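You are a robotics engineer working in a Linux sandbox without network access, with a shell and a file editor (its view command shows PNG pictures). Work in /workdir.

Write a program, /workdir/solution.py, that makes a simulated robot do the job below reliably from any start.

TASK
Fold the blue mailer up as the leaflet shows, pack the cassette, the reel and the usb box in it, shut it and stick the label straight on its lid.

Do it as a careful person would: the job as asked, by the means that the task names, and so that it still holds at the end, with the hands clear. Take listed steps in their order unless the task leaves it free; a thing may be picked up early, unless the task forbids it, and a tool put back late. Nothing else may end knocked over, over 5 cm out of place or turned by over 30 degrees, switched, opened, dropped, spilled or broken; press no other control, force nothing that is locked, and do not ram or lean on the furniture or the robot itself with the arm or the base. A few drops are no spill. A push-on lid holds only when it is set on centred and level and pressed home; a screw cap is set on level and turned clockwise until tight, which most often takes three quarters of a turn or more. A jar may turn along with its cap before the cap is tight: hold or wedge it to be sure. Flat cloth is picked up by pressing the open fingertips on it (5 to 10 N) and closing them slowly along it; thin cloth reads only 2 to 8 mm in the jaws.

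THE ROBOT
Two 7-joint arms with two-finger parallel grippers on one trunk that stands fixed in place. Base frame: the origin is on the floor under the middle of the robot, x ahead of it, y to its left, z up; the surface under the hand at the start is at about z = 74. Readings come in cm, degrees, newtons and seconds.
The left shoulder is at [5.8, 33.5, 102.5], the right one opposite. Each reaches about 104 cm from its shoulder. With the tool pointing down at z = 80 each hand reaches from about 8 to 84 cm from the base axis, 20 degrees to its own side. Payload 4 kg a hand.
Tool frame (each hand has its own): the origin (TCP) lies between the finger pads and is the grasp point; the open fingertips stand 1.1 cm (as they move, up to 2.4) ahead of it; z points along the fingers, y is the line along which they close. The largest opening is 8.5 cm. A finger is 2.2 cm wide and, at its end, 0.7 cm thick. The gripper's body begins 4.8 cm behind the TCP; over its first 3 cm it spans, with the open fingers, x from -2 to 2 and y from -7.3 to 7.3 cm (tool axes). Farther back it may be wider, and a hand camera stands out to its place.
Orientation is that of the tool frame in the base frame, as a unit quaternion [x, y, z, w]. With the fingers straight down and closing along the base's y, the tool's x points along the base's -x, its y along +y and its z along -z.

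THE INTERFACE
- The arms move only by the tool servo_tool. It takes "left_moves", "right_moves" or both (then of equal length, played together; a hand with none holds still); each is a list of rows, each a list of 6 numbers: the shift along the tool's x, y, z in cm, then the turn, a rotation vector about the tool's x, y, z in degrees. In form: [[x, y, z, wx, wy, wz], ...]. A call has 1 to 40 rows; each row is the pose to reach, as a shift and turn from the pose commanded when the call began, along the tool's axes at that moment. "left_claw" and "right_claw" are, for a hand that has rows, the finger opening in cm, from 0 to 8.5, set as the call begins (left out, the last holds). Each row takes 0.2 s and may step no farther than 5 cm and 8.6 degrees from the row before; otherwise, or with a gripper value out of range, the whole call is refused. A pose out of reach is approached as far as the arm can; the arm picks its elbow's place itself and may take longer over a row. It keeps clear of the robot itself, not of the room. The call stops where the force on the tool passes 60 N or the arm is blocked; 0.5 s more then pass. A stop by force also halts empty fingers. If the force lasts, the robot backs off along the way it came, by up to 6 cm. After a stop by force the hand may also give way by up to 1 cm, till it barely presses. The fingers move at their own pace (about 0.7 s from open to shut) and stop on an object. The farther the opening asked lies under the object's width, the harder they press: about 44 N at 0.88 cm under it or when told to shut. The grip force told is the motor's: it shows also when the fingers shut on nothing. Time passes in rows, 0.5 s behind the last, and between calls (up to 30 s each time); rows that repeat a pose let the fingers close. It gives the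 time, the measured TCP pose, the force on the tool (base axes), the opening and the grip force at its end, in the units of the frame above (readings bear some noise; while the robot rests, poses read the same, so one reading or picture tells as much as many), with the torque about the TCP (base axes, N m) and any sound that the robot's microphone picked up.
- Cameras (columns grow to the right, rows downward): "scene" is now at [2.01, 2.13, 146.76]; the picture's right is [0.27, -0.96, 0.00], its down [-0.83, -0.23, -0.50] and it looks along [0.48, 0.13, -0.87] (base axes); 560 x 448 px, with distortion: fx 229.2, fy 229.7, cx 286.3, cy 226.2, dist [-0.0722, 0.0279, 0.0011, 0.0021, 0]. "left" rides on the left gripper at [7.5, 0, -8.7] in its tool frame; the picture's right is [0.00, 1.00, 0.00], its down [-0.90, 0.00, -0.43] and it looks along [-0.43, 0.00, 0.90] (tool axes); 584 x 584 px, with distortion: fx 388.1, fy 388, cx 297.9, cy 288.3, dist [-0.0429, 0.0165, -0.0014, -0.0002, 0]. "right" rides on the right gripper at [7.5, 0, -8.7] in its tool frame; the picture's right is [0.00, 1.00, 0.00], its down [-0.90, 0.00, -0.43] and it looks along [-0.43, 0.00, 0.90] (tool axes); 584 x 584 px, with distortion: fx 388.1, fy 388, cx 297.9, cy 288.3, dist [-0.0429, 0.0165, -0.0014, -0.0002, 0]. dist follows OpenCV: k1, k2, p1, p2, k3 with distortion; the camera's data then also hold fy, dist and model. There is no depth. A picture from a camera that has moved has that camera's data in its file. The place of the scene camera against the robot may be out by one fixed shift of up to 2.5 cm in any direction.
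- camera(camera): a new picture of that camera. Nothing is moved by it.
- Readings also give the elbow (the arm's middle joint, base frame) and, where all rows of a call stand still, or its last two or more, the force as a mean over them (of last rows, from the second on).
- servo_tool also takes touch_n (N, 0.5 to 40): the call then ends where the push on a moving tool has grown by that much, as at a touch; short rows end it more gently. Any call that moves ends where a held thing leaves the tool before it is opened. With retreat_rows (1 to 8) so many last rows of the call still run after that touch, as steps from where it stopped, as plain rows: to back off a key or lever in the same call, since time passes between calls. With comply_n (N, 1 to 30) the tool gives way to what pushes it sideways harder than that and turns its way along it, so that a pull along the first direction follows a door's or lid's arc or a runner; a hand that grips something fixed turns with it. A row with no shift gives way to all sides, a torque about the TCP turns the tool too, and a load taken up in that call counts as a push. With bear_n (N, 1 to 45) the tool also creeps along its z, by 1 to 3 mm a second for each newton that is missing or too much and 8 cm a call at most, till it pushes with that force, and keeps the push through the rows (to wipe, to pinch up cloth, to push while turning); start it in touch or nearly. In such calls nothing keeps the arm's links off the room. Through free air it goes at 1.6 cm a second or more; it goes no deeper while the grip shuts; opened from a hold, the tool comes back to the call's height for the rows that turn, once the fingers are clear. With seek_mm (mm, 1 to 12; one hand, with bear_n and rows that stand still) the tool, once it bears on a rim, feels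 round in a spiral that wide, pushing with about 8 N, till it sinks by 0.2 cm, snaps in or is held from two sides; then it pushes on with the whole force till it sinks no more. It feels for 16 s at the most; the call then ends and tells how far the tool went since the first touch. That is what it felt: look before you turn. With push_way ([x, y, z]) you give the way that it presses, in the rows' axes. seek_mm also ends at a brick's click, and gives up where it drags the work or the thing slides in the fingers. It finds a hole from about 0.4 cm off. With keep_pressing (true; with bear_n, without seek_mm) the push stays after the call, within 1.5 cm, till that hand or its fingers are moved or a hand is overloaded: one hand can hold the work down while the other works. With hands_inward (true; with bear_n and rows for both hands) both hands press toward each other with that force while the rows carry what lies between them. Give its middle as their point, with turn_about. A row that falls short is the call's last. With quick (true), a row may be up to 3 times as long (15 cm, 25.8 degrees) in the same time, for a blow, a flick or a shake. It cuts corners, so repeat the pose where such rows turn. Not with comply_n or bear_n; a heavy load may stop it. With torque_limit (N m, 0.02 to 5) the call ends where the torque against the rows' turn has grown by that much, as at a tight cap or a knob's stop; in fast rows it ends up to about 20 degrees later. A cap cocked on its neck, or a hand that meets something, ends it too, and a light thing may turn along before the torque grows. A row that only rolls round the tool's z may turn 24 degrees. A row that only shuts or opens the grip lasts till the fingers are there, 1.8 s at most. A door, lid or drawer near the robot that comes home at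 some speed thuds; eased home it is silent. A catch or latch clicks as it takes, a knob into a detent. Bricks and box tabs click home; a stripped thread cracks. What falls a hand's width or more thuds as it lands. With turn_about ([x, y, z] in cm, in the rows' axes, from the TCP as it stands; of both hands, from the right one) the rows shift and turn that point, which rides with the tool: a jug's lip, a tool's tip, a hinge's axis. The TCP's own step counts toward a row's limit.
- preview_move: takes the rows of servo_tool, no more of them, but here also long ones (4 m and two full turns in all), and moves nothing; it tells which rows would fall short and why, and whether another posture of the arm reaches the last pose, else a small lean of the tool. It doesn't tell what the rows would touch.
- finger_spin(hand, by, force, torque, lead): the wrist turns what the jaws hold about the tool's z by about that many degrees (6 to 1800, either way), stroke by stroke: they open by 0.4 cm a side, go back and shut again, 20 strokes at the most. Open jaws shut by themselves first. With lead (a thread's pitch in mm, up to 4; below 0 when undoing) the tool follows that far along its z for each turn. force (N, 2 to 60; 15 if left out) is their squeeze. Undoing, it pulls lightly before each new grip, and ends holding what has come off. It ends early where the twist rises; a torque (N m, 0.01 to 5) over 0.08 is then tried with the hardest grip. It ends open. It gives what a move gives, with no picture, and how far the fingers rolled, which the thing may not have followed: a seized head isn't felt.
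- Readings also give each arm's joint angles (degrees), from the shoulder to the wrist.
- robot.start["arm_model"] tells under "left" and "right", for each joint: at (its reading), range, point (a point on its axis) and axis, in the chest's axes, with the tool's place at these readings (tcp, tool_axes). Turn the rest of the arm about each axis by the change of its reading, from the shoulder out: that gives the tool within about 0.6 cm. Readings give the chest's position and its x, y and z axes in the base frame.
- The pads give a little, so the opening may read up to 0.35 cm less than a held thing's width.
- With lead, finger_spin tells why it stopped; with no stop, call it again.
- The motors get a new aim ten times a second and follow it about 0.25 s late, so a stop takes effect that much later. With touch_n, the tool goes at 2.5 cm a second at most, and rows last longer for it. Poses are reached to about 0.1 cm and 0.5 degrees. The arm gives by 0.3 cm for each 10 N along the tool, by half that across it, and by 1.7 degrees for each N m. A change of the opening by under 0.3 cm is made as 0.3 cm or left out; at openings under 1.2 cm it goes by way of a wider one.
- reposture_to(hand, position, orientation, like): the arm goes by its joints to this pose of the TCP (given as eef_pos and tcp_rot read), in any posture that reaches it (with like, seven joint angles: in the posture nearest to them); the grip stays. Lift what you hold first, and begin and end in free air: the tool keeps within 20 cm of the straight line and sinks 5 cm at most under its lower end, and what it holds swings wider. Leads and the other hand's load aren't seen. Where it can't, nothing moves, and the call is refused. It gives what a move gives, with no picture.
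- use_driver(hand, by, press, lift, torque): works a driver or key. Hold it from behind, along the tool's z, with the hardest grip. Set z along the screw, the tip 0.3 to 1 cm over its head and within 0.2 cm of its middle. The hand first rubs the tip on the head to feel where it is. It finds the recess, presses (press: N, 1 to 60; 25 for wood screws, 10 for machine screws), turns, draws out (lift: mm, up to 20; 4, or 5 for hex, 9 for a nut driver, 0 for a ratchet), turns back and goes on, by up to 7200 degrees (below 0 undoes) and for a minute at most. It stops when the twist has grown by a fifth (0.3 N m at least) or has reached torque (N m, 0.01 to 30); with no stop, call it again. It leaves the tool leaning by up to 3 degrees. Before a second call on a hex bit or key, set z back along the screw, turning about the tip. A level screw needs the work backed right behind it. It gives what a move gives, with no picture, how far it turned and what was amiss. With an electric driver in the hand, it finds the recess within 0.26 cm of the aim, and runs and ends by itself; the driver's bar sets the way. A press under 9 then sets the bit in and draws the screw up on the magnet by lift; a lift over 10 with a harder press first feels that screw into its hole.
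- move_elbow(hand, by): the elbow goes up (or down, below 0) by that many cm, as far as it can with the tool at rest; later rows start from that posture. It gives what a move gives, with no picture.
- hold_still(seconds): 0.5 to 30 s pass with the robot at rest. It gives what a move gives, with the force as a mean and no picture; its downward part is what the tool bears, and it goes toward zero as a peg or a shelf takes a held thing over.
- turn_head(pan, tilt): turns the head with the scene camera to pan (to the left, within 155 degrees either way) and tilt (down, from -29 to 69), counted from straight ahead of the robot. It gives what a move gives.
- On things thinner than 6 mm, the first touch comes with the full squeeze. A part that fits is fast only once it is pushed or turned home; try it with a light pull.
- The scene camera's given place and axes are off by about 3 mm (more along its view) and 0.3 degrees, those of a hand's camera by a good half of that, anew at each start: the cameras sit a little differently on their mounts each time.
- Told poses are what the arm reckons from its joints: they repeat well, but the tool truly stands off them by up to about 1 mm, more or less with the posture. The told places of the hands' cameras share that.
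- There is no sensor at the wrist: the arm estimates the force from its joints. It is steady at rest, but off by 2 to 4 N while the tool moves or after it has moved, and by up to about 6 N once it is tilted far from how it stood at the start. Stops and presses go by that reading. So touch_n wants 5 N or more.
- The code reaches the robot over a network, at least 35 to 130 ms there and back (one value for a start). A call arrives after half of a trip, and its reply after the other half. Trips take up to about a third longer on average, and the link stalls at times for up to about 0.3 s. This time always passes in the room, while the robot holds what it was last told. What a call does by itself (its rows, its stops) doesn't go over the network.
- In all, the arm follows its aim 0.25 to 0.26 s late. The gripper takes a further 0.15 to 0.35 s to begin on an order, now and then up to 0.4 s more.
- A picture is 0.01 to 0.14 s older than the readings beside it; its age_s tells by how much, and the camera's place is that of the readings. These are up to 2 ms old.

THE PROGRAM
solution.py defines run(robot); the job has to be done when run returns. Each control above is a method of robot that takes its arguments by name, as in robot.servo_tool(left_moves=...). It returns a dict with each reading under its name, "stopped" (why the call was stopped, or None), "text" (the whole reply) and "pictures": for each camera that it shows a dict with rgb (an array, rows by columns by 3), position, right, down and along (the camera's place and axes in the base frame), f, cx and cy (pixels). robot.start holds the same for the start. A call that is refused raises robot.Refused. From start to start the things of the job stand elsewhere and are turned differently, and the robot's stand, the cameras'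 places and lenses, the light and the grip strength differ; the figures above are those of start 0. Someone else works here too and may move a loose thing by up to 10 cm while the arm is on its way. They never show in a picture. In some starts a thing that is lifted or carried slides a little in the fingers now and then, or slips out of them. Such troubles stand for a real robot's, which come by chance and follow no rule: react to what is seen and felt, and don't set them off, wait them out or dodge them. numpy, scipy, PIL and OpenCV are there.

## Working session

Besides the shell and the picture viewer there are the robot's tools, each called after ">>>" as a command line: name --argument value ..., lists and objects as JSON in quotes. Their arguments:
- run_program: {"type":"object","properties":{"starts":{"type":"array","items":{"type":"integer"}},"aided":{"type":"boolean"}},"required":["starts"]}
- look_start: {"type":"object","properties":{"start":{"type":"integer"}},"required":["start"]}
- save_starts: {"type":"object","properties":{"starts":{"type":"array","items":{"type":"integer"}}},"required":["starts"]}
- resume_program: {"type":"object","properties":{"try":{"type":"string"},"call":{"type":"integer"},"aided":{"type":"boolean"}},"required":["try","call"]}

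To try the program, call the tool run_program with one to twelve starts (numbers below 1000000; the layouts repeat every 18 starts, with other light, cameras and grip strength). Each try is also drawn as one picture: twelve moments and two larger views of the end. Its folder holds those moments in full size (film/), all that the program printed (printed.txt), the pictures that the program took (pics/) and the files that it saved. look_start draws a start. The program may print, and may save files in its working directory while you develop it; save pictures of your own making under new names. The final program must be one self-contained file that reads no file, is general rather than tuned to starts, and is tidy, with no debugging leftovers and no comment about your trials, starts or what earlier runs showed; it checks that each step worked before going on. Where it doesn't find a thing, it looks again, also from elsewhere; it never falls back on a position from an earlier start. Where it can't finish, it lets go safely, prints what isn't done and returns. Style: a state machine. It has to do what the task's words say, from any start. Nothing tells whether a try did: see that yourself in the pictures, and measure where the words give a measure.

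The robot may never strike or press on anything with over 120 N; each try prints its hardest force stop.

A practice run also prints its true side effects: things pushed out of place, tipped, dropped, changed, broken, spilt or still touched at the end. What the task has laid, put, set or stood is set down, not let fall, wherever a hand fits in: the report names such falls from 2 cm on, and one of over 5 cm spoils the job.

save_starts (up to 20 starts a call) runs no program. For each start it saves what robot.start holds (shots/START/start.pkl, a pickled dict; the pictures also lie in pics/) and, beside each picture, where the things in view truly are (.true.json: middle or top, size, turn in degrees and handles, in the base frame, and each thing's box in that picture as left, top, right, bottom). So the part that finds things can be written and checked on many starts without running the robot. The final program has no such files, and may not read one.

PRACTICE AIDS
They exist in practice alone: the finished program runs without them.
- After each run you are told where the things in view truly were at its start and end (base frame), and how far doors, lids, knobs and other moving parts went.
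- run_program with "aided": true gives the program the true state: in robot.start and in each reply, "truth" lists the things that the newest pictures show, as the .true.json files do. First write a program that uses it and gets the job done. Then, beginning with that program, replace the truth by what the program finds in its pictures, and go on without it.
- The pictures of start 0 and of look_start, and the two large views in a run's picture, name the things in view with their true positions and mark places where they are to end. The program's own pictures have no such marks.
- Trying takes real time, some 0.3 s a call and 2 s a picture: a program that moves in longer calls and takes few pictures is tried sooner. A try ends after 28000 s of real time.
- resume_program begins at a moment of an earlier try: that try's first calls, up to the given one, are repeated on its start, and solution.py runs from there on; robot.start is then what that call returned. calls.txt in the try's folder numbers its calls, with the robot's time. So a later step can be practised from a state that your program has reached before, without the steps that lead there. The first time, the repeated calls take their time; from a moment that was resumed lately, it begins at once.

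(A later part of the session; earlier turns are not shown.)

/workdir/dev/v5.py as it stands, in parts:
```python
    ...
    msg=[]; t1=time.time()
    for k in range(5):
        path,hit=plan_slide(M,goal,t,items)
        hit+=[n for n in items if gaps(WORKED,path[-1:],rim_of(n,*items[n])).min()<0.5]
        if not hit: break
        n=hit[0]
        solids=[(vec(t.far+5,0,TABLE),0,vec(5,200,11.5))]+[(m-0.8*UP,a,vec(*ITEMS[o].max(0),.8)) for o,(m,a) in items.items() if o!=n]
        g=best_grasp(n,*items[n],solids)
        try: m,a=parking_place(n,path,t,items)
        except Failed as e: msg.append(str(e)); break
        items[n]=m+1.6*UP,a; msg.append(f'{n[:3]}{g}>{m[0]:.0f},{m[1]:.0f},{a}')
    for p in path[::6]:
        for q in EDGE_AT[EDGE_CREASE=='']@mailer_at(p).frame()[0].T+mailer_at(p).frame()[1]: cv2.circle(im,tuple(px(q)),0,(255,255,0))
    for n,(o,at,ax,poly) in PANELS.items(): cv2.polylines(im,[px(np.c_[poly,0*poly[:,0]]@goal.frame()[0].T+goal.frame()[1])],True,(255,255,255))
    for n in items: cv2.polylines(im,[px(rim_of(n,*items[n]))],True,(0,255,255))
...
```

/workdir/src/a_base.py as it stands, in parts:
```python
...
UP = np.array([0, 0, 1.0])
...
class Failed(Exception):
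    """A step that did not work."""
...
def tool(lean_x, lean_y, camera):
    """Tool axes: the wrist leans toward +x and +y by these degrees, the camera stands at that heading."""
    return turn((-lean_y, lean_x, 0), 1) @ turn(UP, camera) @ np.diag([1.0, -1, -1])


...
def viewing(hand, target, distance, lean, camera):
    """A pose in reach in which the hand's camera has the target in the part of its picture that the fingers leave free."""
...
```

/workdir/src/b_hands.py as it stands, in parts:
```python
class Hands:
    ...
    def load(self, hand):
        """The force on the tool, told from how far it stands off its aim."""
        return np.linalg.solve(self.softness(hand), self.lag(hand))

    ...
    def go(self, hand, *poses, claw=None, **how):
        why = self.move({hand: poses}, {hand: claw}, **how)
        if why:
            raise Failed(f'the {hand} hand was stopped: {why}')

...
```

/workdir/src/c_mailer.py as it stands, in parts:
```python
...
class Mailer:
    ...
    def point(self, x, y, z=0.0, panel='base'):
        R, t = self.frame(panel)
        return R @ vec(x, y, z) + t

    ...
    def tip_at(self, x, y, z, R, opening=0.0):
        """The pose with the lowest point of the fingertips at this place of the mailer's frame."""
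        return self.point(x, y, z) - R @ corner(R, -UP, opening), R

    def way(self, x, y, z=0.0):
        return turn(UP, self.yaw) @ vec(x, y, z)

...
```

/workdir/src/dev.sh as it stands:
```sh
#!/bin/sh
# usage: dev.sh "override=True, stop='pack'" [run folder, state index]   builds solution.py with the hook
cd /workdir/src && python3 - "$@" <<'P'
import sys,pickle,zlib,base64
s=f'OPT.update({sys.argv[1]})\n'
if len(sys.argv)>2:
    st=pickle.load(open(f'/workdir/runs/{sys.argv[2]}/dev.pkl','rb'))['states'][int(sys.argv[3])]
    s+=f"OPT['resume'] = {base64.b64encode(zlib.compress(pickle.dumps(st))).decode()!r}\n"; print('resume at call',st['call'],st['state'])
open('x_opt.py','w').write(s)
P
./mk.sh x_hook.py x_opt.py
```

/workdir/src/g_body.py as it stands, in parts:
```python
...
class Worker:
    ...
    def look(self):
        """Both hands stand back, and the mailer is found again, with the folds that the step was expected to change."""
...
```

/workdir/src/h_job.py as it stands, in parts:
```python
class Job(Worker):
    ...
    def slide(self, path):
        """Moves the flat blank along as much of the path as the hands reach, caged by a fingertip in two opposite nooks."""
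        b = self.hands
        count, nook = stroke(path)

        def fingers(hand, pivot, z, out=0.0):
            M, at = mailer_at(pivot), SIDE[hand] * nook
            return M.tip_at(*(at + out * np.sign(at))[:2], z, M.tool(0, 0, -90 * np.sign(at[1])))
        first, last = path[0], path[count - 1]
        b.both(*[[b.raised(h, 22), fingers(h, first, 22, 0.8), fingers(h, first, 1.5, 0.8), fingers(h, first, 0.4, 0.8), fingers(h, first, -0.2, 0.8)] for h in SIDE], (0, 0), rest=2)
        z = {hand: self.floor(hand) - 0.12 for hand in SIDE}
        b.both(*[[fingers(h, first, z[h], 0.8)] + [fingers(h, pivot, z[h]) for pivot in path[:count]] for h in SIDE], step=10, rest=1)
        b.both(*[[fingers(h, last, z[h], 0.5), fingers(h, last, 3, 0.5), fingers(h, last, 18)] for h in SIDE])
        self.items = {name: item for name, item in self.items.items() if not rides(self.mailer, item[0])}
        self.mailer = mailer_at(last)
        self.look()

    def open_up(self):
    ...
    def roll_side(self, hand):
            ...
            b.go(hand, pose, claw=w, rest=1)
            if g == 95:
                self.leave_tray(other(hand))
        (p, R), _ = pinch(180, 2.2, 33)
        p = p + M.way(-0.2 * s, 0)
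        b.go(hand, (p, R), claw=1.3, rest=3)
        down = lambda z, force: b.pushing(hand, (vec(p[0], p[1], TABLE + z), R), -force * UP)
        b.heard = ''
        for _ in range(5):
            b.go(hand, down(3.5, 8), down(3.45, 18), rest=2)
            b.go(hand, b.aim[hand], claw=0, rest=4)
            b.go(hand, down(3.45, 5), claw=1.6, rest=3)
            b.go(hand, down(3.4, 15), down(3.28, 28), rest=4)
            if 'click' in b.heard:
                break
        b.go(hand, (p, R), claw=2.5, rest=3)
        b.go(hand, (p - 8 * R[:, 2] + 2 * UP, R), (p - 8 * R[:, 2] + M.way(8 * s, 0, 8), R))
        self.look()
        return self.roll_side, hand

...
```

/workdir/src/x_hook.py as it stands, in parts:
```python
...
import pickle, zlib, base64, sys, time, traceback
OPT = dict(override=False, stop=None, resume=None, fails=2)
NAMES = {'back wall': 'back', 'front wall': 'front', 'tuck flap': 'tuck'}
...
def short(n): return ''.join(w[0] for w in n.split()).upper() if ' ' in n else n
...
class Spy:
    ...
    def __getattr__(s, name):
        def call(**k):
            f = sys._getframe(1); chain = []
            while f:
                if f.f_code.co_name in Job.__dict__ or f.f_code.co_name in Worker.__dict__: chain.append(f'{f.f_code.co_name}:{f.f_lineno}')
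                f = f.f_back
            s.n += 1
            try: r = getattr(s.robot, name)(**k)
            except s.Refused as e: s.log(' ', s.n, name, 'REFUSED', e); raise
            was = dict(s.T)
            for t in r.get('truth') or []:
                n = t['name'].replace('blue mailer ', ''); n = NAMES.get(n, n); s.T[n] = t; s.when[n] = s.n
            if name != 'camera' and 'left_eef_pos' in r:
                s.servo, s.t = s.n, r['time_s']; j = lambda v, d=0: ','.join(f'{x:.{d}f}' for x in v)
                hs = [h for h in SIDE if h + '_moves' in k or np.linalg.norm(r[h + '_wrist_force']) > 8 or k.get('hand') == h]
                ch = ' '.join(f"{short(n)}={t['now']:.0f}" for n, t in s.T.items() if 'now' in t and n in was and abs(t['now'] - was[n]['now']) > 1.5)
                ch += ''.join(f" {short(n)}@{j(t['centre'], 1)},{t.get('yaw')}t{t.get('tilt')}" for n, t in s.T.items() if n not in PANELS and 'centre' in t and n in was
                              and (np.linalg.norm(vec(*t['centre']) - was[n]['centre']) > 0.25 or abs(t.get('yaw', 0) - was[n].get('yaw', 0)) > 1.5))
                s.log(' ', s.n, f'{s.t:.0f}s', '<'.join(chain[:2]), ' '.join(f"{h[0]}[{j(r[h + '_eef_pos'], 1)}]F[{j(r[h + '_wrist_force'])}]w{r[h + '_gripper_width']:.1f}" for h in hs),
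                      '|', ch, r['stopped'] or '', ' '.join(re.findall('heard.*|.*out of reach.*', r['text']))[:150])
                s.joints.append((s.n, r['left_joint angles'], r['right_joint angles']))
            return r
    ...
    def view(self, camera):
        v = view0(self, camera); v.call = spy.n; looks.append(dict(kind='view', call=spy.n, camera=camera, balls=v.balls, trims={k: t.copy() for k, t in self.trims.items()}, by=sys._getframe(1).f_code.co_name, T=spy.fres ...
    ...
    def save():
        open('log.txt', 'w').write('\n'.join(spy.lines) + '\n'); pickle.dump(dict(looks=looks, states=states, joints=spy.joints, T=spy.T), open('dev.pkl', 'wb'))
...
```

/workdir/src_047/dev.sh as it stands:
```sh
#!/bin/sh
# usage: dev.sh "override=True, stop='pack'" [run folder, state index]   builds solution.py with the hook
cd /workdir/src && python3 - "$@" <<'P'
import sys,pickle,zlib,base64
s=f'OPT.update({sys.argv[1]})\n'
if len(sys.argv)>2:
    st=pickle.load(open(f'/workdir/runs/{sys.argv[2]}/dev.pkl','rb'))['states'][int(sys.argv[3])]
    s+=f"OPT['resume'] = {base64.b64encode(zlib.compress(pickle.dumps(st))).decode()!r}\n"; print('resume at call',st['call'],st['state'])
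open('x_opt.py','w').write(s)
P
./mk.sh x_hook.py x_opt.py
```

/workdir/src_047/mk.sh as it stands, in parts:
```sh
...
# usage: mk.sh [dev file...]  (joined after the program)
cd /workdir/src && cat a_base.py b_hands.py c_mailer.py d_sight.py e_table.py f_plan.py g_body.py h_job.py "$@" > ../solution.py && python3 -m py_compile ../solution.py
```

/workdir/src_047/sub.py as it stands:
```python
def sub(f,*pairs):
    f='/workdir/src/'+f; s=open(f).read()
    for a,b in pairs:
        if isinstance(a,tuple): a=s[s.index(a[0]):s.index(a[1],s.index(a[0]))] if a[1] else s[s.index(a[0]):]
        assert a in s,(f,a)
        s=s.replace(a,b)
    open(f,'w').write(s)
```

```bash
cd /workdir; ls runs/ | tr '\n' ' ' | cut -c1-1500; echo; ls runs/048_start51/film; python3 - <<'P'
import pickle
d=pickle.load(open('/workdir/runs/048_start51/dev.pkl','rb'))
for k,v in d['T'].items():
    if 'right' in k or k in('blue mailer',): print(k,v)
P
```

```text
002_start8 003_start6 004_start9 005_start9 006_start9 007_start9 008_start9 009_start9 010_start9 011_start6 012_start9 013_start9 014_start9 015_start9 016_start27 016_start45 016_start9 017_start9 018_start9 019_start9 020_start6 021_start6 022_start6 023_start6 024_start6 025_start6 026_start6 027_start6 028_start6 029_start6 030_start6 031_start6 032_start6 033_start6 034_start6 035_start6 036_start6 037_start6 038_start6 039_start6 040_start6 041_start6 042_start6 043_start6 044_start6 045_start18 045_start19 045_start20 045_start21 045_start22 045_start23 045_start24 045_start25 045_start26 045_start27 045_start28 045_start29 046_start6 047_start30 047_start32 047_start37 047_start40 047_start42 047_start45 048_start48 048_start49 048_start50 048_start51 048_start52 048_start53 048_start56 048_start62 

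00_0s.png
01_29s.png
02_66s.png
03_86s.png
04_110s.png
05_145s.png
06_191s.png
07_250s.png
08_301s.png
09_355s.png
10_465s.png
11_487s.png
blue mailer {'name': 'blue mailer', 'centre': [46.9, -18.3, 102.4], 'size': [18.6, 11.3, 0.3], 'yaw': -135.0, 'tilt': 66, 'foot_top_z': [93.2, 111.5]}
right inner {'name': 'blue mailer right inner wall', 'centre': [43.3, -26.5, 99.3], 'handles': [[42.2, -24.6, 98.3]], 'moves': 'turns', 'axis': [-0.67, 0.01, 0.75], 'pivot': [44.7, -29.0, 100.6], 'now': 119.9, 'shut_open': [90.0, 0.0]}
right wing {'name': 'blue mailer right lid wing', 'centre': [51.2, -34.1, 95.4], 'handles': [[50.5, -36.4, 94.3]], 'moves': 'turns', 'axis': [-0.65, 0.75, -0.13], 'pivot': [52.6, -32.5, 96.6], 'now': 0.9, 'shut_open': [90.0, 0.0]}
right back ear {'name': 'blue mailer right back ear', 'centre': [45.3, -26.5, 96.4], 'handles': [[44.0, -26.4, 97.8]], 'moves': 'turns', 'axis': [-0.52, 0.79, -0.32], 'pivot': [47.0, -26.5, 94.5], 'now': 89.9, 'shut_open': [90.0, 0.0]}
right top {'name': 'blue mailer right wall top', 'centre': [44.5, -29.1, 100.4], 'moves': 'turns', 'axis': [-0.67, 0.01, 0.75], 'pivot': [44.2, -29.1, 100.1], 'now': 59.7, 'shut_open': [90.0, 0.0]}
right outer {'name': 'blue mailer right outer wall', 'centre': [42.7, -26.6, 98.8], 'moves': 'turns', 'axis': [-0.67, 0.01, 0.75], 'pivot': [41.3, -24.0, 97.5], 'now': 90.4, 'shut_open': [90.0, 0.0]}
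right front ear {'name': 'blue mailer right front ear', 'centre': [40.8, -26.2, 101.2], 'handles': [[41.9, -25.8, 99.6]], 'moves': 'turns', 'axis': [0.46, -0.8, 0.39], 'pivot': [39.3, -26.3, 103.2], 'now': 89.9, 'shut_open': [90.0, 0.0]}
```

```bash
cd /workdir; grep -l "click" runs/0[0-4]*/printed.txt | tr '\n' ' '; echo; for r in 030 033 036 040 044; do grep -B3 -m1 "click" runs/${r}_start6/printed.txt | cut -c1-260; echo --; done
```

```text
runs/036_start6/printed.txt runs/037_start6/printed.txt runs/048_start51/printed.txt runs/048_start62/printed.txt 
--
--
235 down 2 77.85 1.6: back=91 front=91 LBE=90 LFE=90 LI=104 LO=90 LT=75 lid=-10 RFE=92 RW=1 | 46.0,0.4,-83.2 t0 | lF[0,-1,3]L[-1,1,2] rF[2,0,0]L[0,0,0] 
237 down 3 77.56 1.6: back=91 front=91 LBE=90 LFE=90 LI=104 LO=90 LT=75 lid=-10 RFE=92 RW=1 | 46.0,0.4,-83.3 t0 | lF[0,-1,2]L[-1,1,2] rF[1,0,0]L[0,0,0] 
238 down 4 77.48 1.6: back=91 front=91 LBE=90 LFE=90 LI=101 LO=90 LT=78 lid=-10 RFE=92 RW=1 | 46.0,0.4,-83.3 t0 | lF[0,0,7]L[-2,1,6] rF[1,0,0]L[0,0,0] 
239 down 5 77.4 1.6: back=91 front=91 LBE=90 LFE=90 LI=98 LO=90 LT=81 lid=-10 RFE=92 RW=1 | 46.0,0.4,-83.3 t0 | lF[-1,0,12]L[-3,1,11] rF[2,0,1]L[0,0,0] ['heard: click, click']
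--
--
--
```

```bash
cd /workdir/src; cat sub.py; python3 - <<'P'
from sub import sub
sub('x_hook.py',("OPT = dict(override=False, stop=None, resume=None, fails=2)","OPT = dict(override=False, stop=None, resume=None, fails=2, watch=())"),
("""ch = ' '.join(f"{short(n)}={t['now']:.0f}" for n, t in s.T.items() if 'now' in t and n in was and abs(t['now'] - was[n]['now']) > 1.5)""",
"""ch = ' '.join(f"{short(n)}={t['now']:.{int(n in OPT['watch'])}f}" for n, t in s.T.items() if 'now' in t and n in was and abs(t['now'] - was[n]['now']) > (0.25 if n in OPT['watch'] else 1.5))"""))
P
cp h_job.py /tmp/h_job_keep.py
python3 - <<'P'
import os; os.chdir('/workdir/src')
from sub import sub
sub('h_job.py',("""        for _ in range(5):
            b.go(hand, down(3.5, 8)""","""        for k in range(5):
            if k == 2:
                b.go('left', viewing('left', M.point(8, 3, 5), 17, (-25, 25), -120), rest=1)
                self.view('left')
                b.go('left', viewing('left', M.point(8, 0, 2), 17, (0, 35), -90), rest=1)
                self.view('left')
                R2 = M.tool(-15, -35)
                b.go('left', M.tip_at(-2, -2, 14, R2), M.tip_at(-2, 4, 12, R2))
                for y in 5, 5.7, 6.4, 7.1, 7.8:
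                    b.go('left', M.tip_at(-2, y, 12, R2), rest=2)
                b.go('left', M.tip_at(-2, 0, 14, R2))
                raise Failed('exp')
            b.go(hand, down(3.5, 8)"""))
P
./dev.sh "fails=0, stop='make_room', watch=('back','front','right top','right inner','right back ear','right front ear','right outer')" 048_start51 26; cp /tmp/h_job_keep.py h_job.py
```

```text
def sub(f,*pairs):
    f='/workdir/src/'+f; s=open(f).read()
    for a,b in pairs:
        if isinstance(a,tuple): a=s[s.index(a[0]):s.index(a[1],s.index(a[0]))] if a[1] else s[s.index(a[0]):]
        assert a in s,(f,a)
        s=s.replace(a,b)
    open(f,'w').write(s)
resume at call 162 ('roll_side', 'right')
```

>>> resume_program --try "048_start51" --call 162 --aided true

```text
start 51: the program ran to its end; ended at 435 s after 22 calls; force stops 0; side effects: tm mailer right roll is still touched; picture: runs/049_start51/film.png
truly, at the start (base frame, cm): blue mailer middle [39.0, -4.8, 74.1], turned -103.0 degrees; cassette middle [52.5, -30.5, 74.8], turned -63.0 degrees; blue mailer inside top [39.4, -4.9, 74.3], turned -103.0 degrees; reel middle [57.5, -41.0, 74.8], turned 33.0 degrees; usb box middle [68.9, -38.3, 74.8], turned -83.0 degrees; label middle [45.4, 32.8, 81.5], turned -98.0 degrees; blue mailer left back ear middle [50.1, 4.5, 74.1], turned to 0.0 degrees (shut 90.0, open 0.0); blue mailer left outer wall middle [41.8, 7.5, 74.1], turned to -0.0 degrees (shut 90.0, open 0.0); blue mailer left wall top middle [42.6, 11.0, 74.1], turned to 0.0 degrees (shut 90.0, open 0.0); blue mailer left inner wall middle [43.4, 14.4, 74.1], turned to 0.0 degrees (shut 90.0, open 0.0); blue mailer back wall middle [47.7, -6.8, 74.1], turned to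 -0.0 degrees (shut 90.0, open 0.0); blue mailer left lid wing middle [58.6, 1.6, 74.1], turned to 0.0 degrees (shut 90.0, open 0.0); blue mailer left front ear middle [33.0, 8.4, 74.1], turned to -0.0 degrees (shut 90.0, open 0.0); blue mailer lid middle [56.2, -8.7, 74.1], turned to -0.0 degrees (shut 90.0, open 0.0); blue mailer front wall middle [30.3, -2.8, 74.1], turned to 0.0 degrees (shut 90.0, open 0.0); blue mailer right inner wall middle [34.6, -24.0, 74.1], turned to 0.0 degrees (shut 90.0, open 0.0)
truly, at the end (base frame, cm): blue mailer middle [47.0, -12.3, 74.2], turned -93.0 degrees; cassette middle [40.1, -43.0, 74.8], turned -90.0 degrees; blue mailer inside top [47.4, -12.3, 74.3], turned -93.0 degrees; reel middle [57.5, -41.0, 74.8], turned 33.0 degrees; usb box middle [69.1, -38.6, 74.8], turned 0.0 degrees; label middle [45.4, 32.8, 81.5], turned -98.0 degrees; blue mailer right outer wall middle [46.5, -21.6, 77.4], turned to 89.7 degrees (shut 90.0, open 0.0); blue mailer right inner wall middle [46.6, -20.8, 77.7], turned to 106.0 degrees (shut 90.0, open 0.0); blue mailer right back ear middle [49.6, -21.5, 77.2], turned to 89.5 degrees (shut 90.0, open 0.0); blue mailer right wall top middle [46.5, -21.3, 80.8], turned to 70.4 degrees (shut 90.0, open 0.0); blue mailer right front ear middle [43.5, -21.1, 77.2], turned to 89.5 degrees (shut 90.0, open 0.0); blue mailer lid middle [53.6, -12.7, 86.1], turned to -12.2 degrees (shut 90.0, open 0.0); blue mailer back wall middle [52.6, -12.6, 77.4], turned to 91.3 degrees (shut 90.0, open 0.0); blue mailer right lid wing middle [52.9, -23.2, 86.1], turned to 0.9 degrees (shut 90.0, open 0.0); blue mailer front wall middle [41.5, -12.0, 77.4], turned to 91.3 degrees (shut 90.0, open 0.0);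 blue mailer tuck flap middle [55.1, -12.8, 94.3], turned to 0.2 degrees (shut 90.0, open 0.0)
truly, parts that move: blue mailer left back ear turns from 90 (shut) to 0 (open) degrees: 0 at the start, -76.5 to 149.3 on the way, 86.8 at the end; blue mailer left outer wall turns from 90 (shut) to 0 (open) degrees: -0 at the start, -0 to 3.5 on the way, 0 at the end; blue mailer left wall top turns from 90 (shut) to 0 (open) degrees: 0 at the start, 0 to 0.1 on the way, 0.1 at the end; blue mailer left inner wall turns from 90 (shut) to 0 (open) degrees: 0 at the start, 0 to 0 on the way, 0 at the end; blue mailer back wall turns from 90 (shut) to 0 (open) degrees: -0 at the start, -0 to 160.6 on the way, 91.3 at the end; blue mailer left lid wing turns from 90 (shut) to 0 (open) degrees: 0 at the start, 0 to 0.1 on the way, 0.1 at the end; blue mailer left front ear turns from 90 (shut) to 0 (open) degrees: -0 at the start, -76.2 to 155.5 on the way, 89.7 at the end; blue mailer lid turns from 90 (shut) to 0 (open) degrees: -0 at the start, -44.7 to 0.2 on the way, -12.2 at the end
the left hand was stopped: out of reach
```

```bash
cd /workdir; cat runs/049_start51/log.txt | cut -c1-200; ls runs/049_start51/film runs/049_start51/pics | tail -22
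```

```text
STATE 1 roll_side right call 162 t 0
  163 402s hold:1050<hold_tray:1055 l[47.2,-10.2,76.8]F[-1,2,15]w0.0 |   
  164 404s roll_side:1414 l[47.2,-10.2,76.8]F[-1,2,15]w0.0 r[47.3,-36.5,81.0]F[0,-2,1]w7.2 |   
  165 406s roll_side:1415 l[47.2,-10.2,76.8]F[-1,3,16]w0.0 r[48.3,-21.6,82.2]F[2,-2,1]w7.2 | back=91.7 RBE=90.2 RFE=90.0 RO=90.4 RI=35.9 RT=14.4  
  166 407s roll_side:1418 l[47.2,-10.2,76.8]F[-1,1,15]w0.0 r[48.4,-20.8,82.0]F[2,-0,3]w6.9 | RI=42.0 RT=22.8  
  167 408s roll_side:1418 l[47.2,-10.2,76.8]F[-0,1,15]w0.0 r[48.4,-20.4,81.7]F[1,-1,1]w6.4 | RI=53.0 RT=28.0  
  168 410s roll_side:1418 l[47.2,-10.2,76.8]F[-1,2,16]w0.0 r[48.4,-20.1,81.3]F[1,0,1]w6.0 | RI=68.2  
  169 412s let_go:1059<leave_tray:1063 l[43.6,1.3,92.7]F[2,-0,-0]w0.0 | RI=69.0 RT=27.4  
  170 414s roll_side:1418 r[48.4,-20.0,81.0]F[1,2,2]w5.3 | front=91.7 RI=83.9  
  171 415s roll_side:1418 r[48.2,-19.9,80.5]F[1,1,2]w4.6 | RFE=89.4 RO=88.3 RI=100.2 RT=26.4  
  172 416s roll_side:1418 r[47.9,-20.2,79.6]F[1,2,2]w3.8 | RO=87.3 RI=116.6 RT=24.7  
  173 417s roll_side:1418 r[47.4,-20.5,78.8]F[2,-1,1]w2.8 | RO=90.0 RI=132.0 RT=24.1  
  174 419s roll_side:1418 r[47.4,-21.1,78.6]F[2,-0,2]w2.0 | RBE=90.1 RFE=90.1 RO=90.4 RI=130.1 RT=35.9 BM@47.1,-12.7,74.1,-93.0t0  
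  175 421s roll_side:1423 r[47.3,-21.3,78.4]F[1,0,3]w1.5 | RI=125.6 RT=46.8  
  176 422s roll_side:1438 r[47.3,-21.4,77.6]F[2,-2,27]w1.4 | RBE=89.7 RFE=89.7 RO=90.2 RI=118.2 RT=56.7  
  177 424s roll_side:1439 r[47.3,-21.4,77.6]F[2,-5,28]w0.9 | RI=120.7 RT=58.8 BM@47.0,-12.4,74.2,-93.0t0  
  178 425s roll_side:1440 r[47.4,-21.3,77.5]F[-1,-2,11]w1.6 | RI=111.2 RT=64.4  
  179 427s roll_side:1441 r[47.3,-21.2,77.5]F[2,-4,34]w1.6 | RBE=89.7 RFE=89.7 RI=107.7 RT=67.6  
  180 428s roll_side:1438 r[47.3,-21.3,77.5]F[1,-3,23]w1.6 | RI=107.4 RT=68.3  
  181 430s roll_side:1439 r[47.3,-21.3,77.5]F[4,0,27]w0.9 | RI=111.4 RT=68.6  
  182 432s roll_side:1440 r[47.4,-21.3,77.5]F[3,1,12]w1.6 | RI=108.4 RT=68.1  
  183 433s roll_side:1441 r[47.4,-21.3,77.4]F[5,-2,36]w1.6 | RI=106.6 RT=69.8  
  184 435s roll_side:1428 l[48.0,-14.2,85.3]F[1,3,2]w0.0 r[47.4,-21.3,77.4]F[6,-1,35]w1.6 | RI=106.0 RT=70.4  left hand out of reach, approached as far as the arm can: row 5 (row 5: the arm would meet
FAILED the left hand was stopped: out of reach
runs/049_start51/film:
00_0s.png
01_26s.png
02_50s.png
03_69s.png
04_100s.png
05_122s.png
06_153s.png
07_191s.png
08_246s.png
09_299s.png
10_381s.png
11_435s.pngls: cannot access 'runs/049_start51/pics': No such file or directory
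```

```bash
cd /workdir/src; cp h_job.py /tmp/h_job_keep.py
python3 - <<'P'
import os; os.chdir('/workdir/src')
from sub import sub
sub('h_job.py',("""        for _ in range(5):
            b.go(hand, down(3.5, 8)""","""        for k in range(5):
            if k == 1:
                R2 = M.tool(-20, 0)
                b.go('left', M.tip_at(-5, -1, 14, R2), M.tip_at(-3, 0, 5.5, R2))
                for s2 in 1, -1:
                    b.go(hand, down(3.45, 3), rest=1)
                    b.go('left', M.tip_at(-3, 3.5 * s2, 5.5, R2), M.tip_at(-3, 4.9 * s2, 5.5, R2), rest=4)
                    b.go('left', M.tip_at(-3, 0, 5.5, R2), rest=1)
                    b.go(hand, down(3.4, 15), down(3.28, 28), rest=4)
                b.go('left', M.tip_at(-5, -1, 14, R2))
                raise Failed('exp')
            b.go(hand, down(3.5, 8)"""))
P
./dev.sh "fails=0, stop='make_room', watch=('back','front','right top','right inner','right outer')" 048_start51 26; cp /tmp/h_job_keep.py h_job.py
```

```text
resume at call 162 ('roll_side', 'right')
```

>>> resume_program --try "048_start51" --call 162 --aided true

```text
start 51: the program ran to its end; ended at 442 s after 27 calls; force stops 0; side effects: tm mailer right roll is still touched; picture: runs/050_start51/film.png
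truly, at the start (base frame, cm): blue mailer middle [39.0, -4.8, 74.1], turned -103.0 degrees; cassette middle [52.5, -30.5, 74.8], turned -63.0 degrees; blue mailer inside top [39.4, -4.9, 74.3], turned -103.0 degrees; reel middle [57.5, -41.0, 74.8], turned 33.0 degrees; usb box middle [68.9, -38.3, 74.8], turned -83.0 degrees; label middle [45.4, 32.8, 81.5], turned -98.0 degrees; blue mailer left back ear middle [50.1, 4.5, 74.1], turned to 0.0 degrees (shut 90.0, open 0.0); blue mailer left outer wall middle [41.8, 7.5, 74.1], turned to -0.0 degrees (shut 90.0, open 0.0); blue mailer left wall top middle [42.6, 11.0, 74.1], turned to 0.0 degrees (shut 90.0, open 0.0); blue mailer left inner wall middle [43.4, 14.4, 74.1], turned to 0.0 degrees (shut 90.0, open 0.0); blue mailer back wall middle [47.7, -6.8, 74.1], turned to -0.0 degrees (shut 90.0, open 0.0); blue mailer left lid wing middle [58.6, 1.6, 74.1], turned to 0.0 degrees (shut 90.0, open 0.0); blue mailer left front ear middle [33.0, 8.4, 74.1], turned to -0.0 degrees (shut 90.0, open 0.0); blue mailer lid middle [56.2, -8.7, 74.1], turned to -0.0 degrees (shut 90.0, open 0.0); blue mailer front wall middle [30.3, -2.8, 74.1], turned to 0.0 degrees (shut 90.0, open 0.0); blue mailer right inner wall middle [34.6, -24.0, 74.1], turned to 0.0 degrees (shut 90.0, open 0.0)
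truly, at the end (base frame, cm): blue mailer middle [47.0, -12.4, 74.1], turned -93.0 degrees; cassette middle [40.1, -43.0, 74.8], turned -90.0 degrees; blue mailer inside top [47.4, -12.4, 74.3], turned -93.0 degrees; reel middle [57.5, -41.0, 74.8], turned 33.0 degrees; usb box middle [69.1, -38.6, 74.8], turned 0.0 degrees; label middle [45.4, 32.8, 81.5], turned -98.0 degrees; blue mailer right outer wall middle [46.5, -21.7, 77.4], turned to 90.0 degrees (shut 90.0, open 0.0); blue mailer right inner wall middle [46.6, -20.9, 77.7], turned to 105.8 degrees (shut 90.0, open 0.0); blue mailer right back ear middle [50.1, -21.6, 77.6], turned to 89.6 degrees (shut 90.0, open 0.0); blue mailer right wall top middle [46.6, -21.4, 80.8], turned to 70.3 degrees (shut 90.0, open 0.0); blue mailer right front ear middle [43.2, -21.2, 77.4], turned to 89.6 degrees (shut 90.0, open 0.0); blue mailer back wall middle [53.1, -12.7, 77.4], turned to 82.8 degrees (shut 90.0, open 0.0); blue mailer front wall middle [41.2, -12.1, 77.4], turned to 86.0 degrees (shut 90.0, open 0.0); blue mailer right lid wing middle [55.2, -23.5, 85.6], turned to 0.9 degrees (shut 90.0, open 0.0); blue mailer lid middle [55.7, -12.9, 85.6], turned to -17.0 degrees (shut 90.0, open 0.0); blue mailer left lid wing middle [56.3, -2.3, 85.6], turned to 0.1 degrees (shut 90.0, open 0.0)
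truly, parts that move: blue mailer left back ear turns from 90 (shut) to 0 (open) degrees: 0 at the start, 0 to 86.8 on the way, 86.6 at the end; blue mailer left outer wall turns from 90 (shut) to 0 (open) degrees: -0 at the start, -0 to -0 on the way, 0 at the end; blue mailer left wall top turns from 90 (shut) to 0 (open) degrees: 0 at the start, 0 to 0 on the way, 0 at the end; blue mailer left inner wall turns from 90 (shut) to 0 (open) degrees: 0 at the start, 0 to 0 on the way, 0 at the end; blue mailer back wall turns from 90 (shut) to 0 (open) degrees: -0 at the start, -0 to 92.2 on the way, 82.8 at the end; blue mailer left lid wing turns from 90 (shut) to 0 (open) degrees: 0 at the start, 0 to 0.1 on the way, 0.1 at the end; blue mailer left front ear turns from 90 (shut) to 0 (open) degrees: -0 at the start, -0 to 89.7 on the way, 89.5 at the end; blue mailer lid turns from 90 (shut) to 0 (open) degrees: -0 at the start, -17.8 to -0 on the way, -17 at the end
exp
```

```bash
cd /workdir; tail -n +14 runs/050_start51/log.txt | cut -c1-200
```

```text
  175 420s roll_side:1423 r[47.3,-21.3,78.5]F[2,2,5]w1.4 | RI=124.4 RT=49.0  
  176 422s roll_side:1437 r[47.3,-21.4,77.6]F[1,-2,24]w1.4 | RO=90.0 RI=114.1 RT=61.2  
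  177 424s roll_side:1438 r[47.3,-21.4,77.5]F[2,-4,26]w1.0 | RO=90.3 RI=117.8 RT=61.9  
  178 425s roll_side:1439 r[47.4,-21.3,77.6]F[-1,-2,8]w1.6 | RI=111.4 RT=64.4  
  179 427s roll_side:1440 r[47.4,-21.3,77.4]F[0,-4,34]w1.6 | RI=107.9 RT=67.5  
  180 429s roll_side:1429 l[47.3,-9.1,82.0]F[-1,-1,2]w0.0 r[47.3,-21.3,77.4]F[1,-4,34]w1.6 | RO=89.8 RI=105.8 RT=69.8  
  181 430s roll_side:1431 r[47.3,-21.4,77.6]F[-1,-0,7]w1.6 | RI=106.6 RT=69.5  
  182 432s roll_side:1432 l[52.2,-9.5,82.0]F[1,-1,2]w0.0 | back=82.8 lid=-18  
  183 433s roll_side:1433 l[47.4,-9.2,82.0]F[1,-1,1]w0.0 |   
  184 435s roll_side:1434 r[47.3,-21.3,77.4]F[3,-3,33]w1.6 | RI=105.7 RT=70.4  
  185 436s roll_side:1431 r[47.3,-21.4,77.6]F[0,-0,5]w1.6 | RI=106.5 RT=69.5  
  186 438s roll_side:1432 l[42.5,-8.8,82.0]F[1,-1,2]w0.0 | front=86.0  
  187 439s roll_side:1433 l[47.4,-9.2,82.0]F[-1,-1,-0]w0.0 |   
  188 441s roll_side:1434 r[47.3,-21.3,77.4]F[2,-2,32]w1.6 | RI=105.7 RT=70.3  
  189 442s roll_side:1435 l[46.5,-7.1,90.6]F[2,-3,0]w0.0 r[47.3,-21.3,77.4]F[2,-3,31]w1.6 |   
FAILED exp
```

```bash
cd /workdir; ls runs/048_start51/pics | tr '\n' ' ' | cut -c1-900; python3 - <<'P'
from PIL import Image
import glob
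fs=sorted(glob.glob('/workdir/runs/048_start51/pics/*right.png'))
print(len(fs),fs[-5:])
a=Image.open(fs[-3]).crop((60,0,584,340)); b=Image.open('/workdir/runs/050_start51/film/11_442s.png')
print(b.size)
s=Image.new('RGB',(1048+b.size[0],max(680,b.size[1]))); s.paste(a.resize((1048,680),Image.LANCZOS),(0,0)); s.paste(b,(1048,0)); s.save('/workdir/pics/s.png')
P
```

```text
000_left.json 000_left.png 000_right.json 000_right.png 000_scene.json 000_scene.png 008_scene.json 008_scene.png 010_left.json 010_left.png 013_left.json 013_left.png 017_right.json 017_right.png 019_right.json 019_right.png 025_scene.json 025_scene.png 027_right.json 027_right.png 029_right.json 029_right.png 032_right.json 032_right.png 035_right.json 035_right.png 049_scene.json 049_scene.png 056_scene.json 056_scene.png 057_left.json 057_left.png 058_right.json 058_right.png 060_right.json 060_right.png 074_scene.json 074_scene.png 092_scene.json 092_scene.png 093_left.json 093_left.png 094_right.json 094_right.png 108_scene.json 108_scene.png 109_left.json 109_left.png 110_right.json 110_right.png 121_scene.json 121_scene.png 122_left.json 122_left.png 123_right.json 123_right.png 131_scene.json 131_scene.png 132_left.json 132_left.png 133_right.json 133_right.png 141_scene.json 14
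21 ['/workdir/runs/048_start51/pics/175_right.png', '/workdir/runs/048_start51/pics/187_right.png', '/workdir/runs/048_start51/pics/195_right.png', '/workdir/runs/048_start51/pics/237_right.png', '/workdir/runs/048_start51/pics/246_right.png']
(640, 400)
```

View /workdir/pics/s.png

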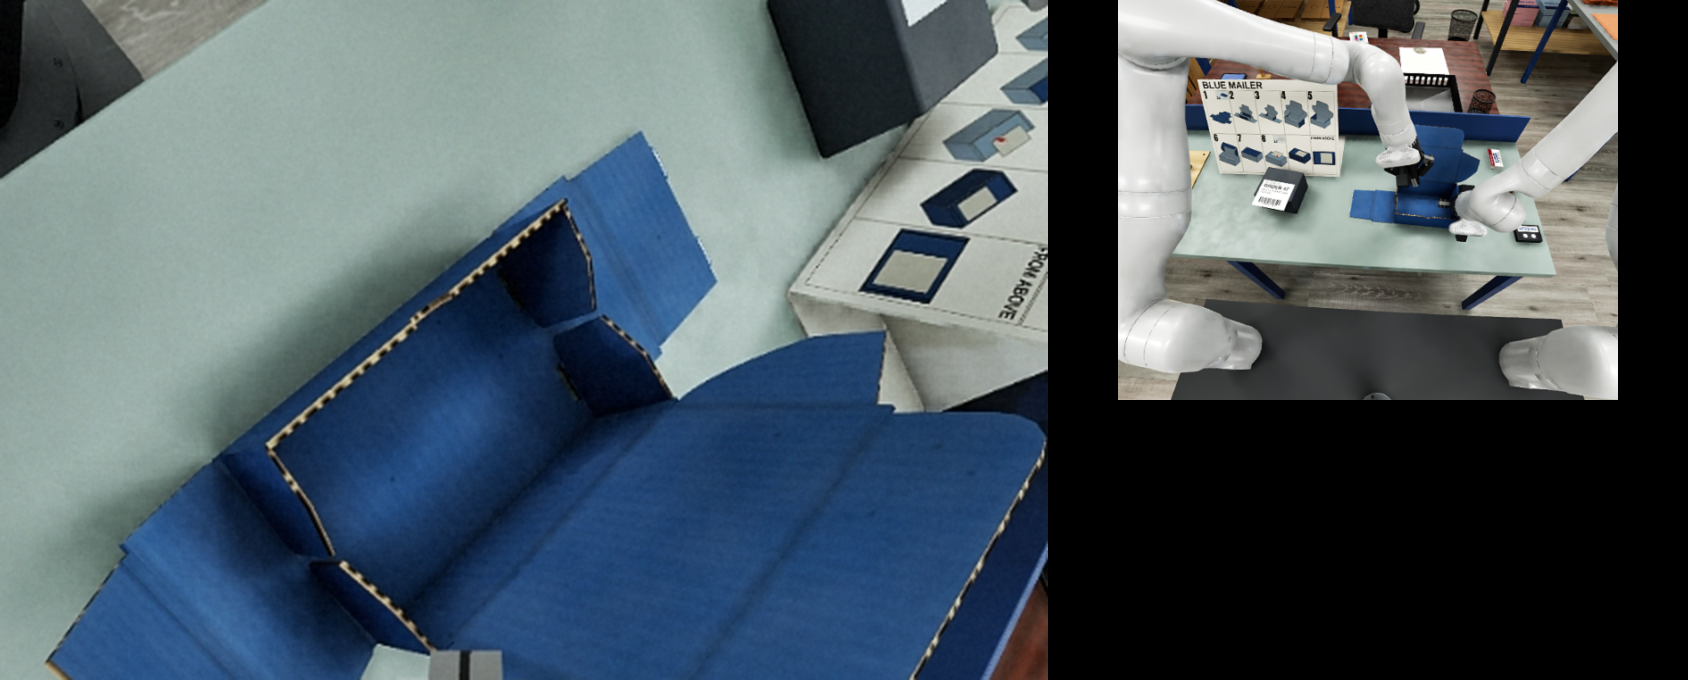

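```bash
cd /workdir/src; 
python3 - <<'P'
import os; os.chdir('/workdir/src')
from sub import sub
sub('h_job.py',(("        for _ in range(5):\n            b.go(hand, down(3.5, 8)","        self.look()\n        return self.roll_side"),
"""        b.go(hand, down(3.5, 8), down(3.45, 18), rest=2)
        for w in 1.1, 1.0, 1.2, 0.9, 1.1:
            b.go(hand, down(3.45, 15), claw=1.7, rest=3)
            b.go(hand, down(3.5, 5), claw=w, rest=3)
            b.go(hand, down(3.4, 15), down(3.28, 28), rest=4)
            if 'click' in b.heard:
                break
        b.go(hand, (p, R), claw=2.5 if 'click' in b.heard else 7, rest=3)
        b.go(hand, (p - 8 * R[:, 2] + 2 * UP, R), (p - 8 * R[:, 2] + M.way(8 * s, 0, 8), R))
"""))
P
./dev.sh "fails=0, stop='make_room', watch=('right top','right inner','right outer')" 048_start51 26
```

```text
resume at call 162 ('roll_side', 'right')
```

>>> resume_program --try "048_start51" --call 162 --aided true

```text
start 51: the program ran to its end; ended at 477 s after 48 calls; force stops 1, the hardest at 64 N; side effects: tm mailer right side is still touched; tm mailer right roll is still touched; tm mailer right inner is still touched; picture: runs/051_start51/film.png
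truly, at the start (base frame, cm): blue mailer middle [39.0, -4.8, 74.1], turned -103.0 degrees; cassette middle [52.5, -30.5, 74.8], turned -63.0 degrees; blue mailer inside top [39.4, -4.9, 74.3], turned -103.0 degrees; reel middle [57.5, -41.0, 74.8], turned 33.0 degrees; usb box middle [68.9, -38.3, 74.8], turned -83.0 degrees; label middle [45.4, 32.8, 81.5], turned -98.0 degrees; blue mailer left back ear middle [50.1, 4.5, 74.1], turned to 0.0 degrees (shut 90.0, open 0.0); blue mailer left outer wall middle [41.8, 7.5, 74.1], turned to -0.0 degrees (shut 90.0, open 0.0); blue mailer left wall top middle [42.6, 11.0, 74.1], turned to 0.0 degrees (shut 90.0, open 0.0); blue mailer left inner wall middle [43.4, 14.4, 74.1], turned to 0.0 degrees (shut 90.0, open 0.0); blue mailer back wall middle [47.7, -6.8, 74.1], turned to -0.0 degrees (shut 90.0, open 0.0); blue mailer left lid wing middle [58.6, 1.6, 74.1], turned to 0.0 degrees (shut 90.0, open 0.0); blue mailer left front ear middle [33.0, 8.4, 74.1], turned to -0.0 degrees (shut 90.0, open 0.0); blue mailer lid middle [56.2, -8.7, 74.1], turned to -0.0 degrees (shut 90.0, open 0.0); blue mailer front wall middle [30.3, -2.8, 74.1], turned to 0.0 degrees (shut 90.0, open 0.0); blue mailer right inner wall middle [34.6, -24.0, 74.1], turned to 0.0 degrees (shut 90.0, open 0.0)
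truly, at the end (base frame, cm): blue mailer middle [47.4, -9.1, 74.1], turned -94.0 degrees; cassette middle [40.1, -43.0, 74.8], turned -90.0 degrees; blue mailer inside top [47.8, -9.1, 74.3], turned -94.0 degrees; reel middle [57.5, -41.0, 74.8], turned 33.0 degrees; usb box middle [69.1, -38.6, 74.8], turned 0.0 degrees; label middle [45.4, 32.8, 81.5], turned -98.0 degrees; blue mailer right inner wall middle [46.8, -17.6, 80.5], turned to 102.3 degrees (shut 90.0, open 0.0); blue mailer right wall top middle [46.5, -20.7, 80.6], turned to 15.0 degrees (shut 90.0, open 0.0); blue mailer right outer wall middle [46.6, -19.5, 77.2], turned to 69.3 degrees (shut 90.0, open 0.0); blue mailer right back ear middle [50.0, -17.4, 77.2], turned to 110.9 degrees (shut 90.0, open 0.0); blue mailer right lid wing middle [53.0, -20.1, 86.1], turned to 0.9 degrees (shut 90.0, open 0.0); blue mailer right front ear middle [43.7, -17.3, 77.2], turned to 101.1 degrees (shut 90.0, open 0.0); blue mailer lid middle [53.8, -9.6, 86.0], turned to -12.6 degrees (shut 90.0, open 0.0); blue mailer back wall middle [52.9, -9.5, 77.4], turned to 91.9 degrees (shut 90.0, open 0.0); blue mailer front wall middle [41.9, -8.7, 77.4], turned to 92.1 degrees (shut 90.0, open 0.0); blue mailer left lid wing middle [54.6, 1.0, 86.1], turned to 0.1 degrees (shut 90.0, open 0.0)
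truly, parts that move: blue mailer left back ear turns from 90 (shut) to 0 (open) degrees: 0 at the start, 0 to 86.8 on the way, 86.5 at the end; blue mailer left outer wall turns from 90 (shut) to 0 (open) degrees: -0 at the start, -0 to 0.4 on the way, 0.4 at the end; blue mailer left wall top turns from 90 (shut) to 0 (open) degrees: 0 at the start, 0 to 0 on the way, 0 at the end; blue mailer left inner wall turns from 90 (shut) to 0 (open) degrees: 0 at the start, 0 to 0 on the way, 0 at the end; blue mailer back wall turns from 90 (shut) to 0 (open) degrees: -0 at the start, -0 to 92.2 on the way, 91.9 at the end; blue mailer left lid wing turns from 90 (shut) to 0 (open) degrees: 0 at the start, 0 to 0.1 on the way, 0.1 at the end; blue mailer left front ear turns from 90 (shut) to 0 (open) degrees: -0 at the start, -0 to 89.7 on the way, 89.5 at the end; blue mailer lid turns from 90 (shut) to 0 (open) degrees: -0 at the start, -12.6 to -0 on the way, -12.6 at the end
the right hand was stopped: stopped in row 3 (right hand): the force on the tool passed its limit at 64 N (the readings are from after the stop); the commanded pose is now the measured one
```

```bash
cd /workdir; tail -n +12 runs/051_start51/log.txt | cut -c1-200
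```

```text
  173 417s roll_side:1418 r[47.5,-20.6,78.8]F[1,0,1]w2.8 | RO=90.1 RI=133.7  
  174 418s roll_side:1418 r[47.3,-21.1,78.6]F[2,1,1]w2.0 | RO=90.5 RI=131.6 RT=33.5  
  175 420s roll_side:1423 r[47.3,-21.3,78.5]F[2,2,5]w1.4 | RI=124.4 RT=49.0  
  176 422s roll_side:1426 r[47.3,-21.4,77.6]F[1,-2,24]w1.4 | RO=90.0 RI=114.1 RT=61.2  
  177 423s roll_side:1428 r[47.3,-21.3,77.5]F[-0,-1,19]w1.6 | RI=105.9 RT=67.4  
  178 424s roll_side:1429 r[47.3,-21.4,77.5]F[0,-3,9]w1.2 | RI=109.4 RT=68.2  
  179 426s roll_side:1430 r[47.3,-21.4,77.5]F[0,0,4]w1.2 | RI=108.9 RT=69.2 stopped in row 5 (right hand): the held thing left the tool; the commanded pose is now the measured one 
  180 427s roll_side:1430 l[43.6,1.2,92.6]F[2,0,0]w0.0 r[47.4,-21.4,77.5]F[1,-6,38]w1.1 | RI=108.1 RT=69.9  
  181 428s roll_side:1428 r[47.4,-21.4,77.5]F[-1,-5,22]w1.7 |   
  182 431s roll_side:1429 r[47.4,-21.3,77.6]F[1,-0,5]w1.1 | RI=110.4 RT=68.4 stopped in row 4 (right hand): the held thing left the tool; the commanded pose is now the measured one 
  183 432s roll_side:1429 l[43.6,1.2,92.6]F[2,0,1]w0.0 r[47.4,-21.3,77.6]F[2,-2,11]w1.1 |   
  184 434s roll_side:1430 r[47.4,-21.3,77.5]F[3,-3,37]w1.1 | RI=109.5 RT=69.3  
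  185 435s roll_side:1428 r[47.4,-21.2,77.5]F[4,-1,21]w1.7 |   
  186 436s roll_side:1429 r[47.4,-21.3,77.5]F[2,-1,11]w1.2 | RI=108.9  
  187 438s roll_side:1430 r[47.4,-21.2,77.5]F[4,-3,37]w1.2 | RI=108.0 RT=70.0  
  188 440s roll_side:1428 r[47.4,-21.3,77.5]F[4,-1,22]w1.7 |   
  189 441s roll_side:1429 r[47.4,-21.3,77.5]F[3,-2,13]w1.0 | RI=110.9 RT=69.1  
  190 443s roll_side:1430 r[47.4,-21.3,77.5]F[2,-3,38]w1.0 |   
  191 444s roll_side:1428 r[47.3,-21.2,77.5]F[2,-1,21]w1.7 | RI=106.2  
  192 445s roll_side:1429 r[47.4,-21.2,77.5]F[1,0,11]w1.1 | RI=109.1  
  193 447s roll_side:1430 r[47.3,-21.2,77.5]F[3,-2,37]w1.1 | RI=108.6 RT=69.8  
  194 448s roll_side:1433 r[47.5,-21.3,78.4]F[1,2,-0]w7.1 | RO=84.6 RI=87.7 RT=46.0 BM@47.1,-13.3,74.1,-93.0t0  
  195 452s roll_side:1434 r[43.1,-28.9,93.3]F[2,1,-0]w7.0 | RFE=88 RO=51.6 RI=73.6 RT=39.8 BM@46.7,-12.1,74.1,-95.0t0  
  196 454s look:949<roll_side:1435 l[43.9,2.8,99.1]F[-0,-0,1]w0.0 r[43.8,-27.5,99.1]F[1,2,1]w0.0 |   
LOOK 197 46.7,-12.2,264.5 front=88 back=91 lid=-13 LBE=88 LFE=90 RO=51 RT=48 RI=63 RBE=92 RFE=88 cpu3.8  || off -0.05,0.05,0.3 RT-8 RI+10 RBE-3 BAD
STATE 2 roll_side right call 196 t 454
  200 461s hold:1050<hold_tray:1055 l[46.8,-10.1,76.7]F[0,2,16]w0.0 |   
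  201 463s roll_side:1414 l[46.8,-10.1,76.7]F[0,1,15]w0.0 r[47.3,-25.8,84.2]F[0,-1,1]w7.3 |   
  202 466s roll_side:1415 l[46.8,-10.1,76.7]F[0,2,16]w0.0 r[47.7,-21.4,82.1]F[1,-2,1]w7.3 | RO=83.6  
  203 467s roll_side:1418 l[46.8,-10.1,76.7]F[0,2,16]w0.0 r[47.8,-20.5,81.9]F[-1,0,2]w6.9 | RO=90.3  
  204 468s roll_side:1418 l[46.8,-10.1,76.7]F[0,2,15]w0.0 r[47.8,-20.2,81.6]F[0,-2,0]w6.4 |   
  205 469s roll_side:1418 l[46.8,-10.1,76.7]F[0,1,16]w0.0 r[47.8,-19.8,81.3]F[2,-2,1]w6.0 | RO=89.6  
  206 472s let_go:1059<leave_tray:1063 l[43.7,1.5,92.6]F[1,0,1]w0.0 | RO=62.8 RI=76.0 RT=40.8 BM@47.0,-9.9,74.1,-96.0t0  
  207 473s roll_side:1418 r[47.9,-19.4,81.6]F[-2,-0,16]w5.6 | RBE=96 RFE=94 RO=66.8 RI=111.1 RT=5.9  
  208 475s roll_side:1418 r[48.0,-19.1,82.0]F[-2,0,33]w5.7 | RBE=103 RFE=101 RO=67.5 RI=110.2 RT=6.9  
  209 476s roll_side:1418 r[47.8,-19.0,82.0]F[-1,2,44]w5.7 | RBE=110 RFE=107 RO=68.4 RI=111.1 RT=5.9  
  210 477s roll_side:1418 r[47.6,-18.8,82.3]F[-1,-1,6]w4.8 | RFE=101 RO=69.3 RI=102.5 RT=14.8 BM@47.4,-9.1,74.1,-94.0t0 stopped in row 3 (right hand): the force on the tool passed its limit at 64 N (t
FAILED the right hand was stopped: stopped in row 3 (right hand): the force on the tool passed its limit at 64 N (the readings are from after the stop); the commanded pose is now the measured one
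```

```bash
cd /workdir/src; 
python3 - <<'P'
import os; os.chdir('/workdir/src')
from sub import sub
sub('x_hook.py',("""w{r[h + '_gripper_width']:.1f}" for h in hs)""","""w{r[h + '_gripper_width']:.2f}g{r[h + '_grip_force']:.0f}" for h in hs)"""))
sub('h_job.py',(("        for w in 1.1, 1.0, 1.2, 0.9, 1.1:","        b.go(hand, (p, R), claw=2.5 if"),
"""        b.go(hand, down(3.45, 18), claw=1.7, rest=3)
        for k in range(5):
            b.go(hand, down(3.45, 5), claw=0.7, rest=4)
            b.go(hand, down(3.4, 15), down(3.3, 28), rest=2)
            b.go(hand, b.aim[hand], claw=1.25, rest=5)
            if 'click' in b.heard:
                break
            if k >= 1:
                b.go(hand, down(3.45, 15), claw=1.7, rest=3)
                q = b.aim[hand][0]
                for d in 0.3, 0.5, 0.8:
                    b.go(hand, (q + M.way(d * s, 0), R), step=0.05, rest=1)
                b.go(hand, (q, R))
            if 'click' in b.heard:
                break
"""))
P
./dev.sh "fails=0, stop='make_room', watch=('right top','right inner','right outer')" 048_start51 26
```

```text
resume at call 162 ('roll_side', 'right')
```

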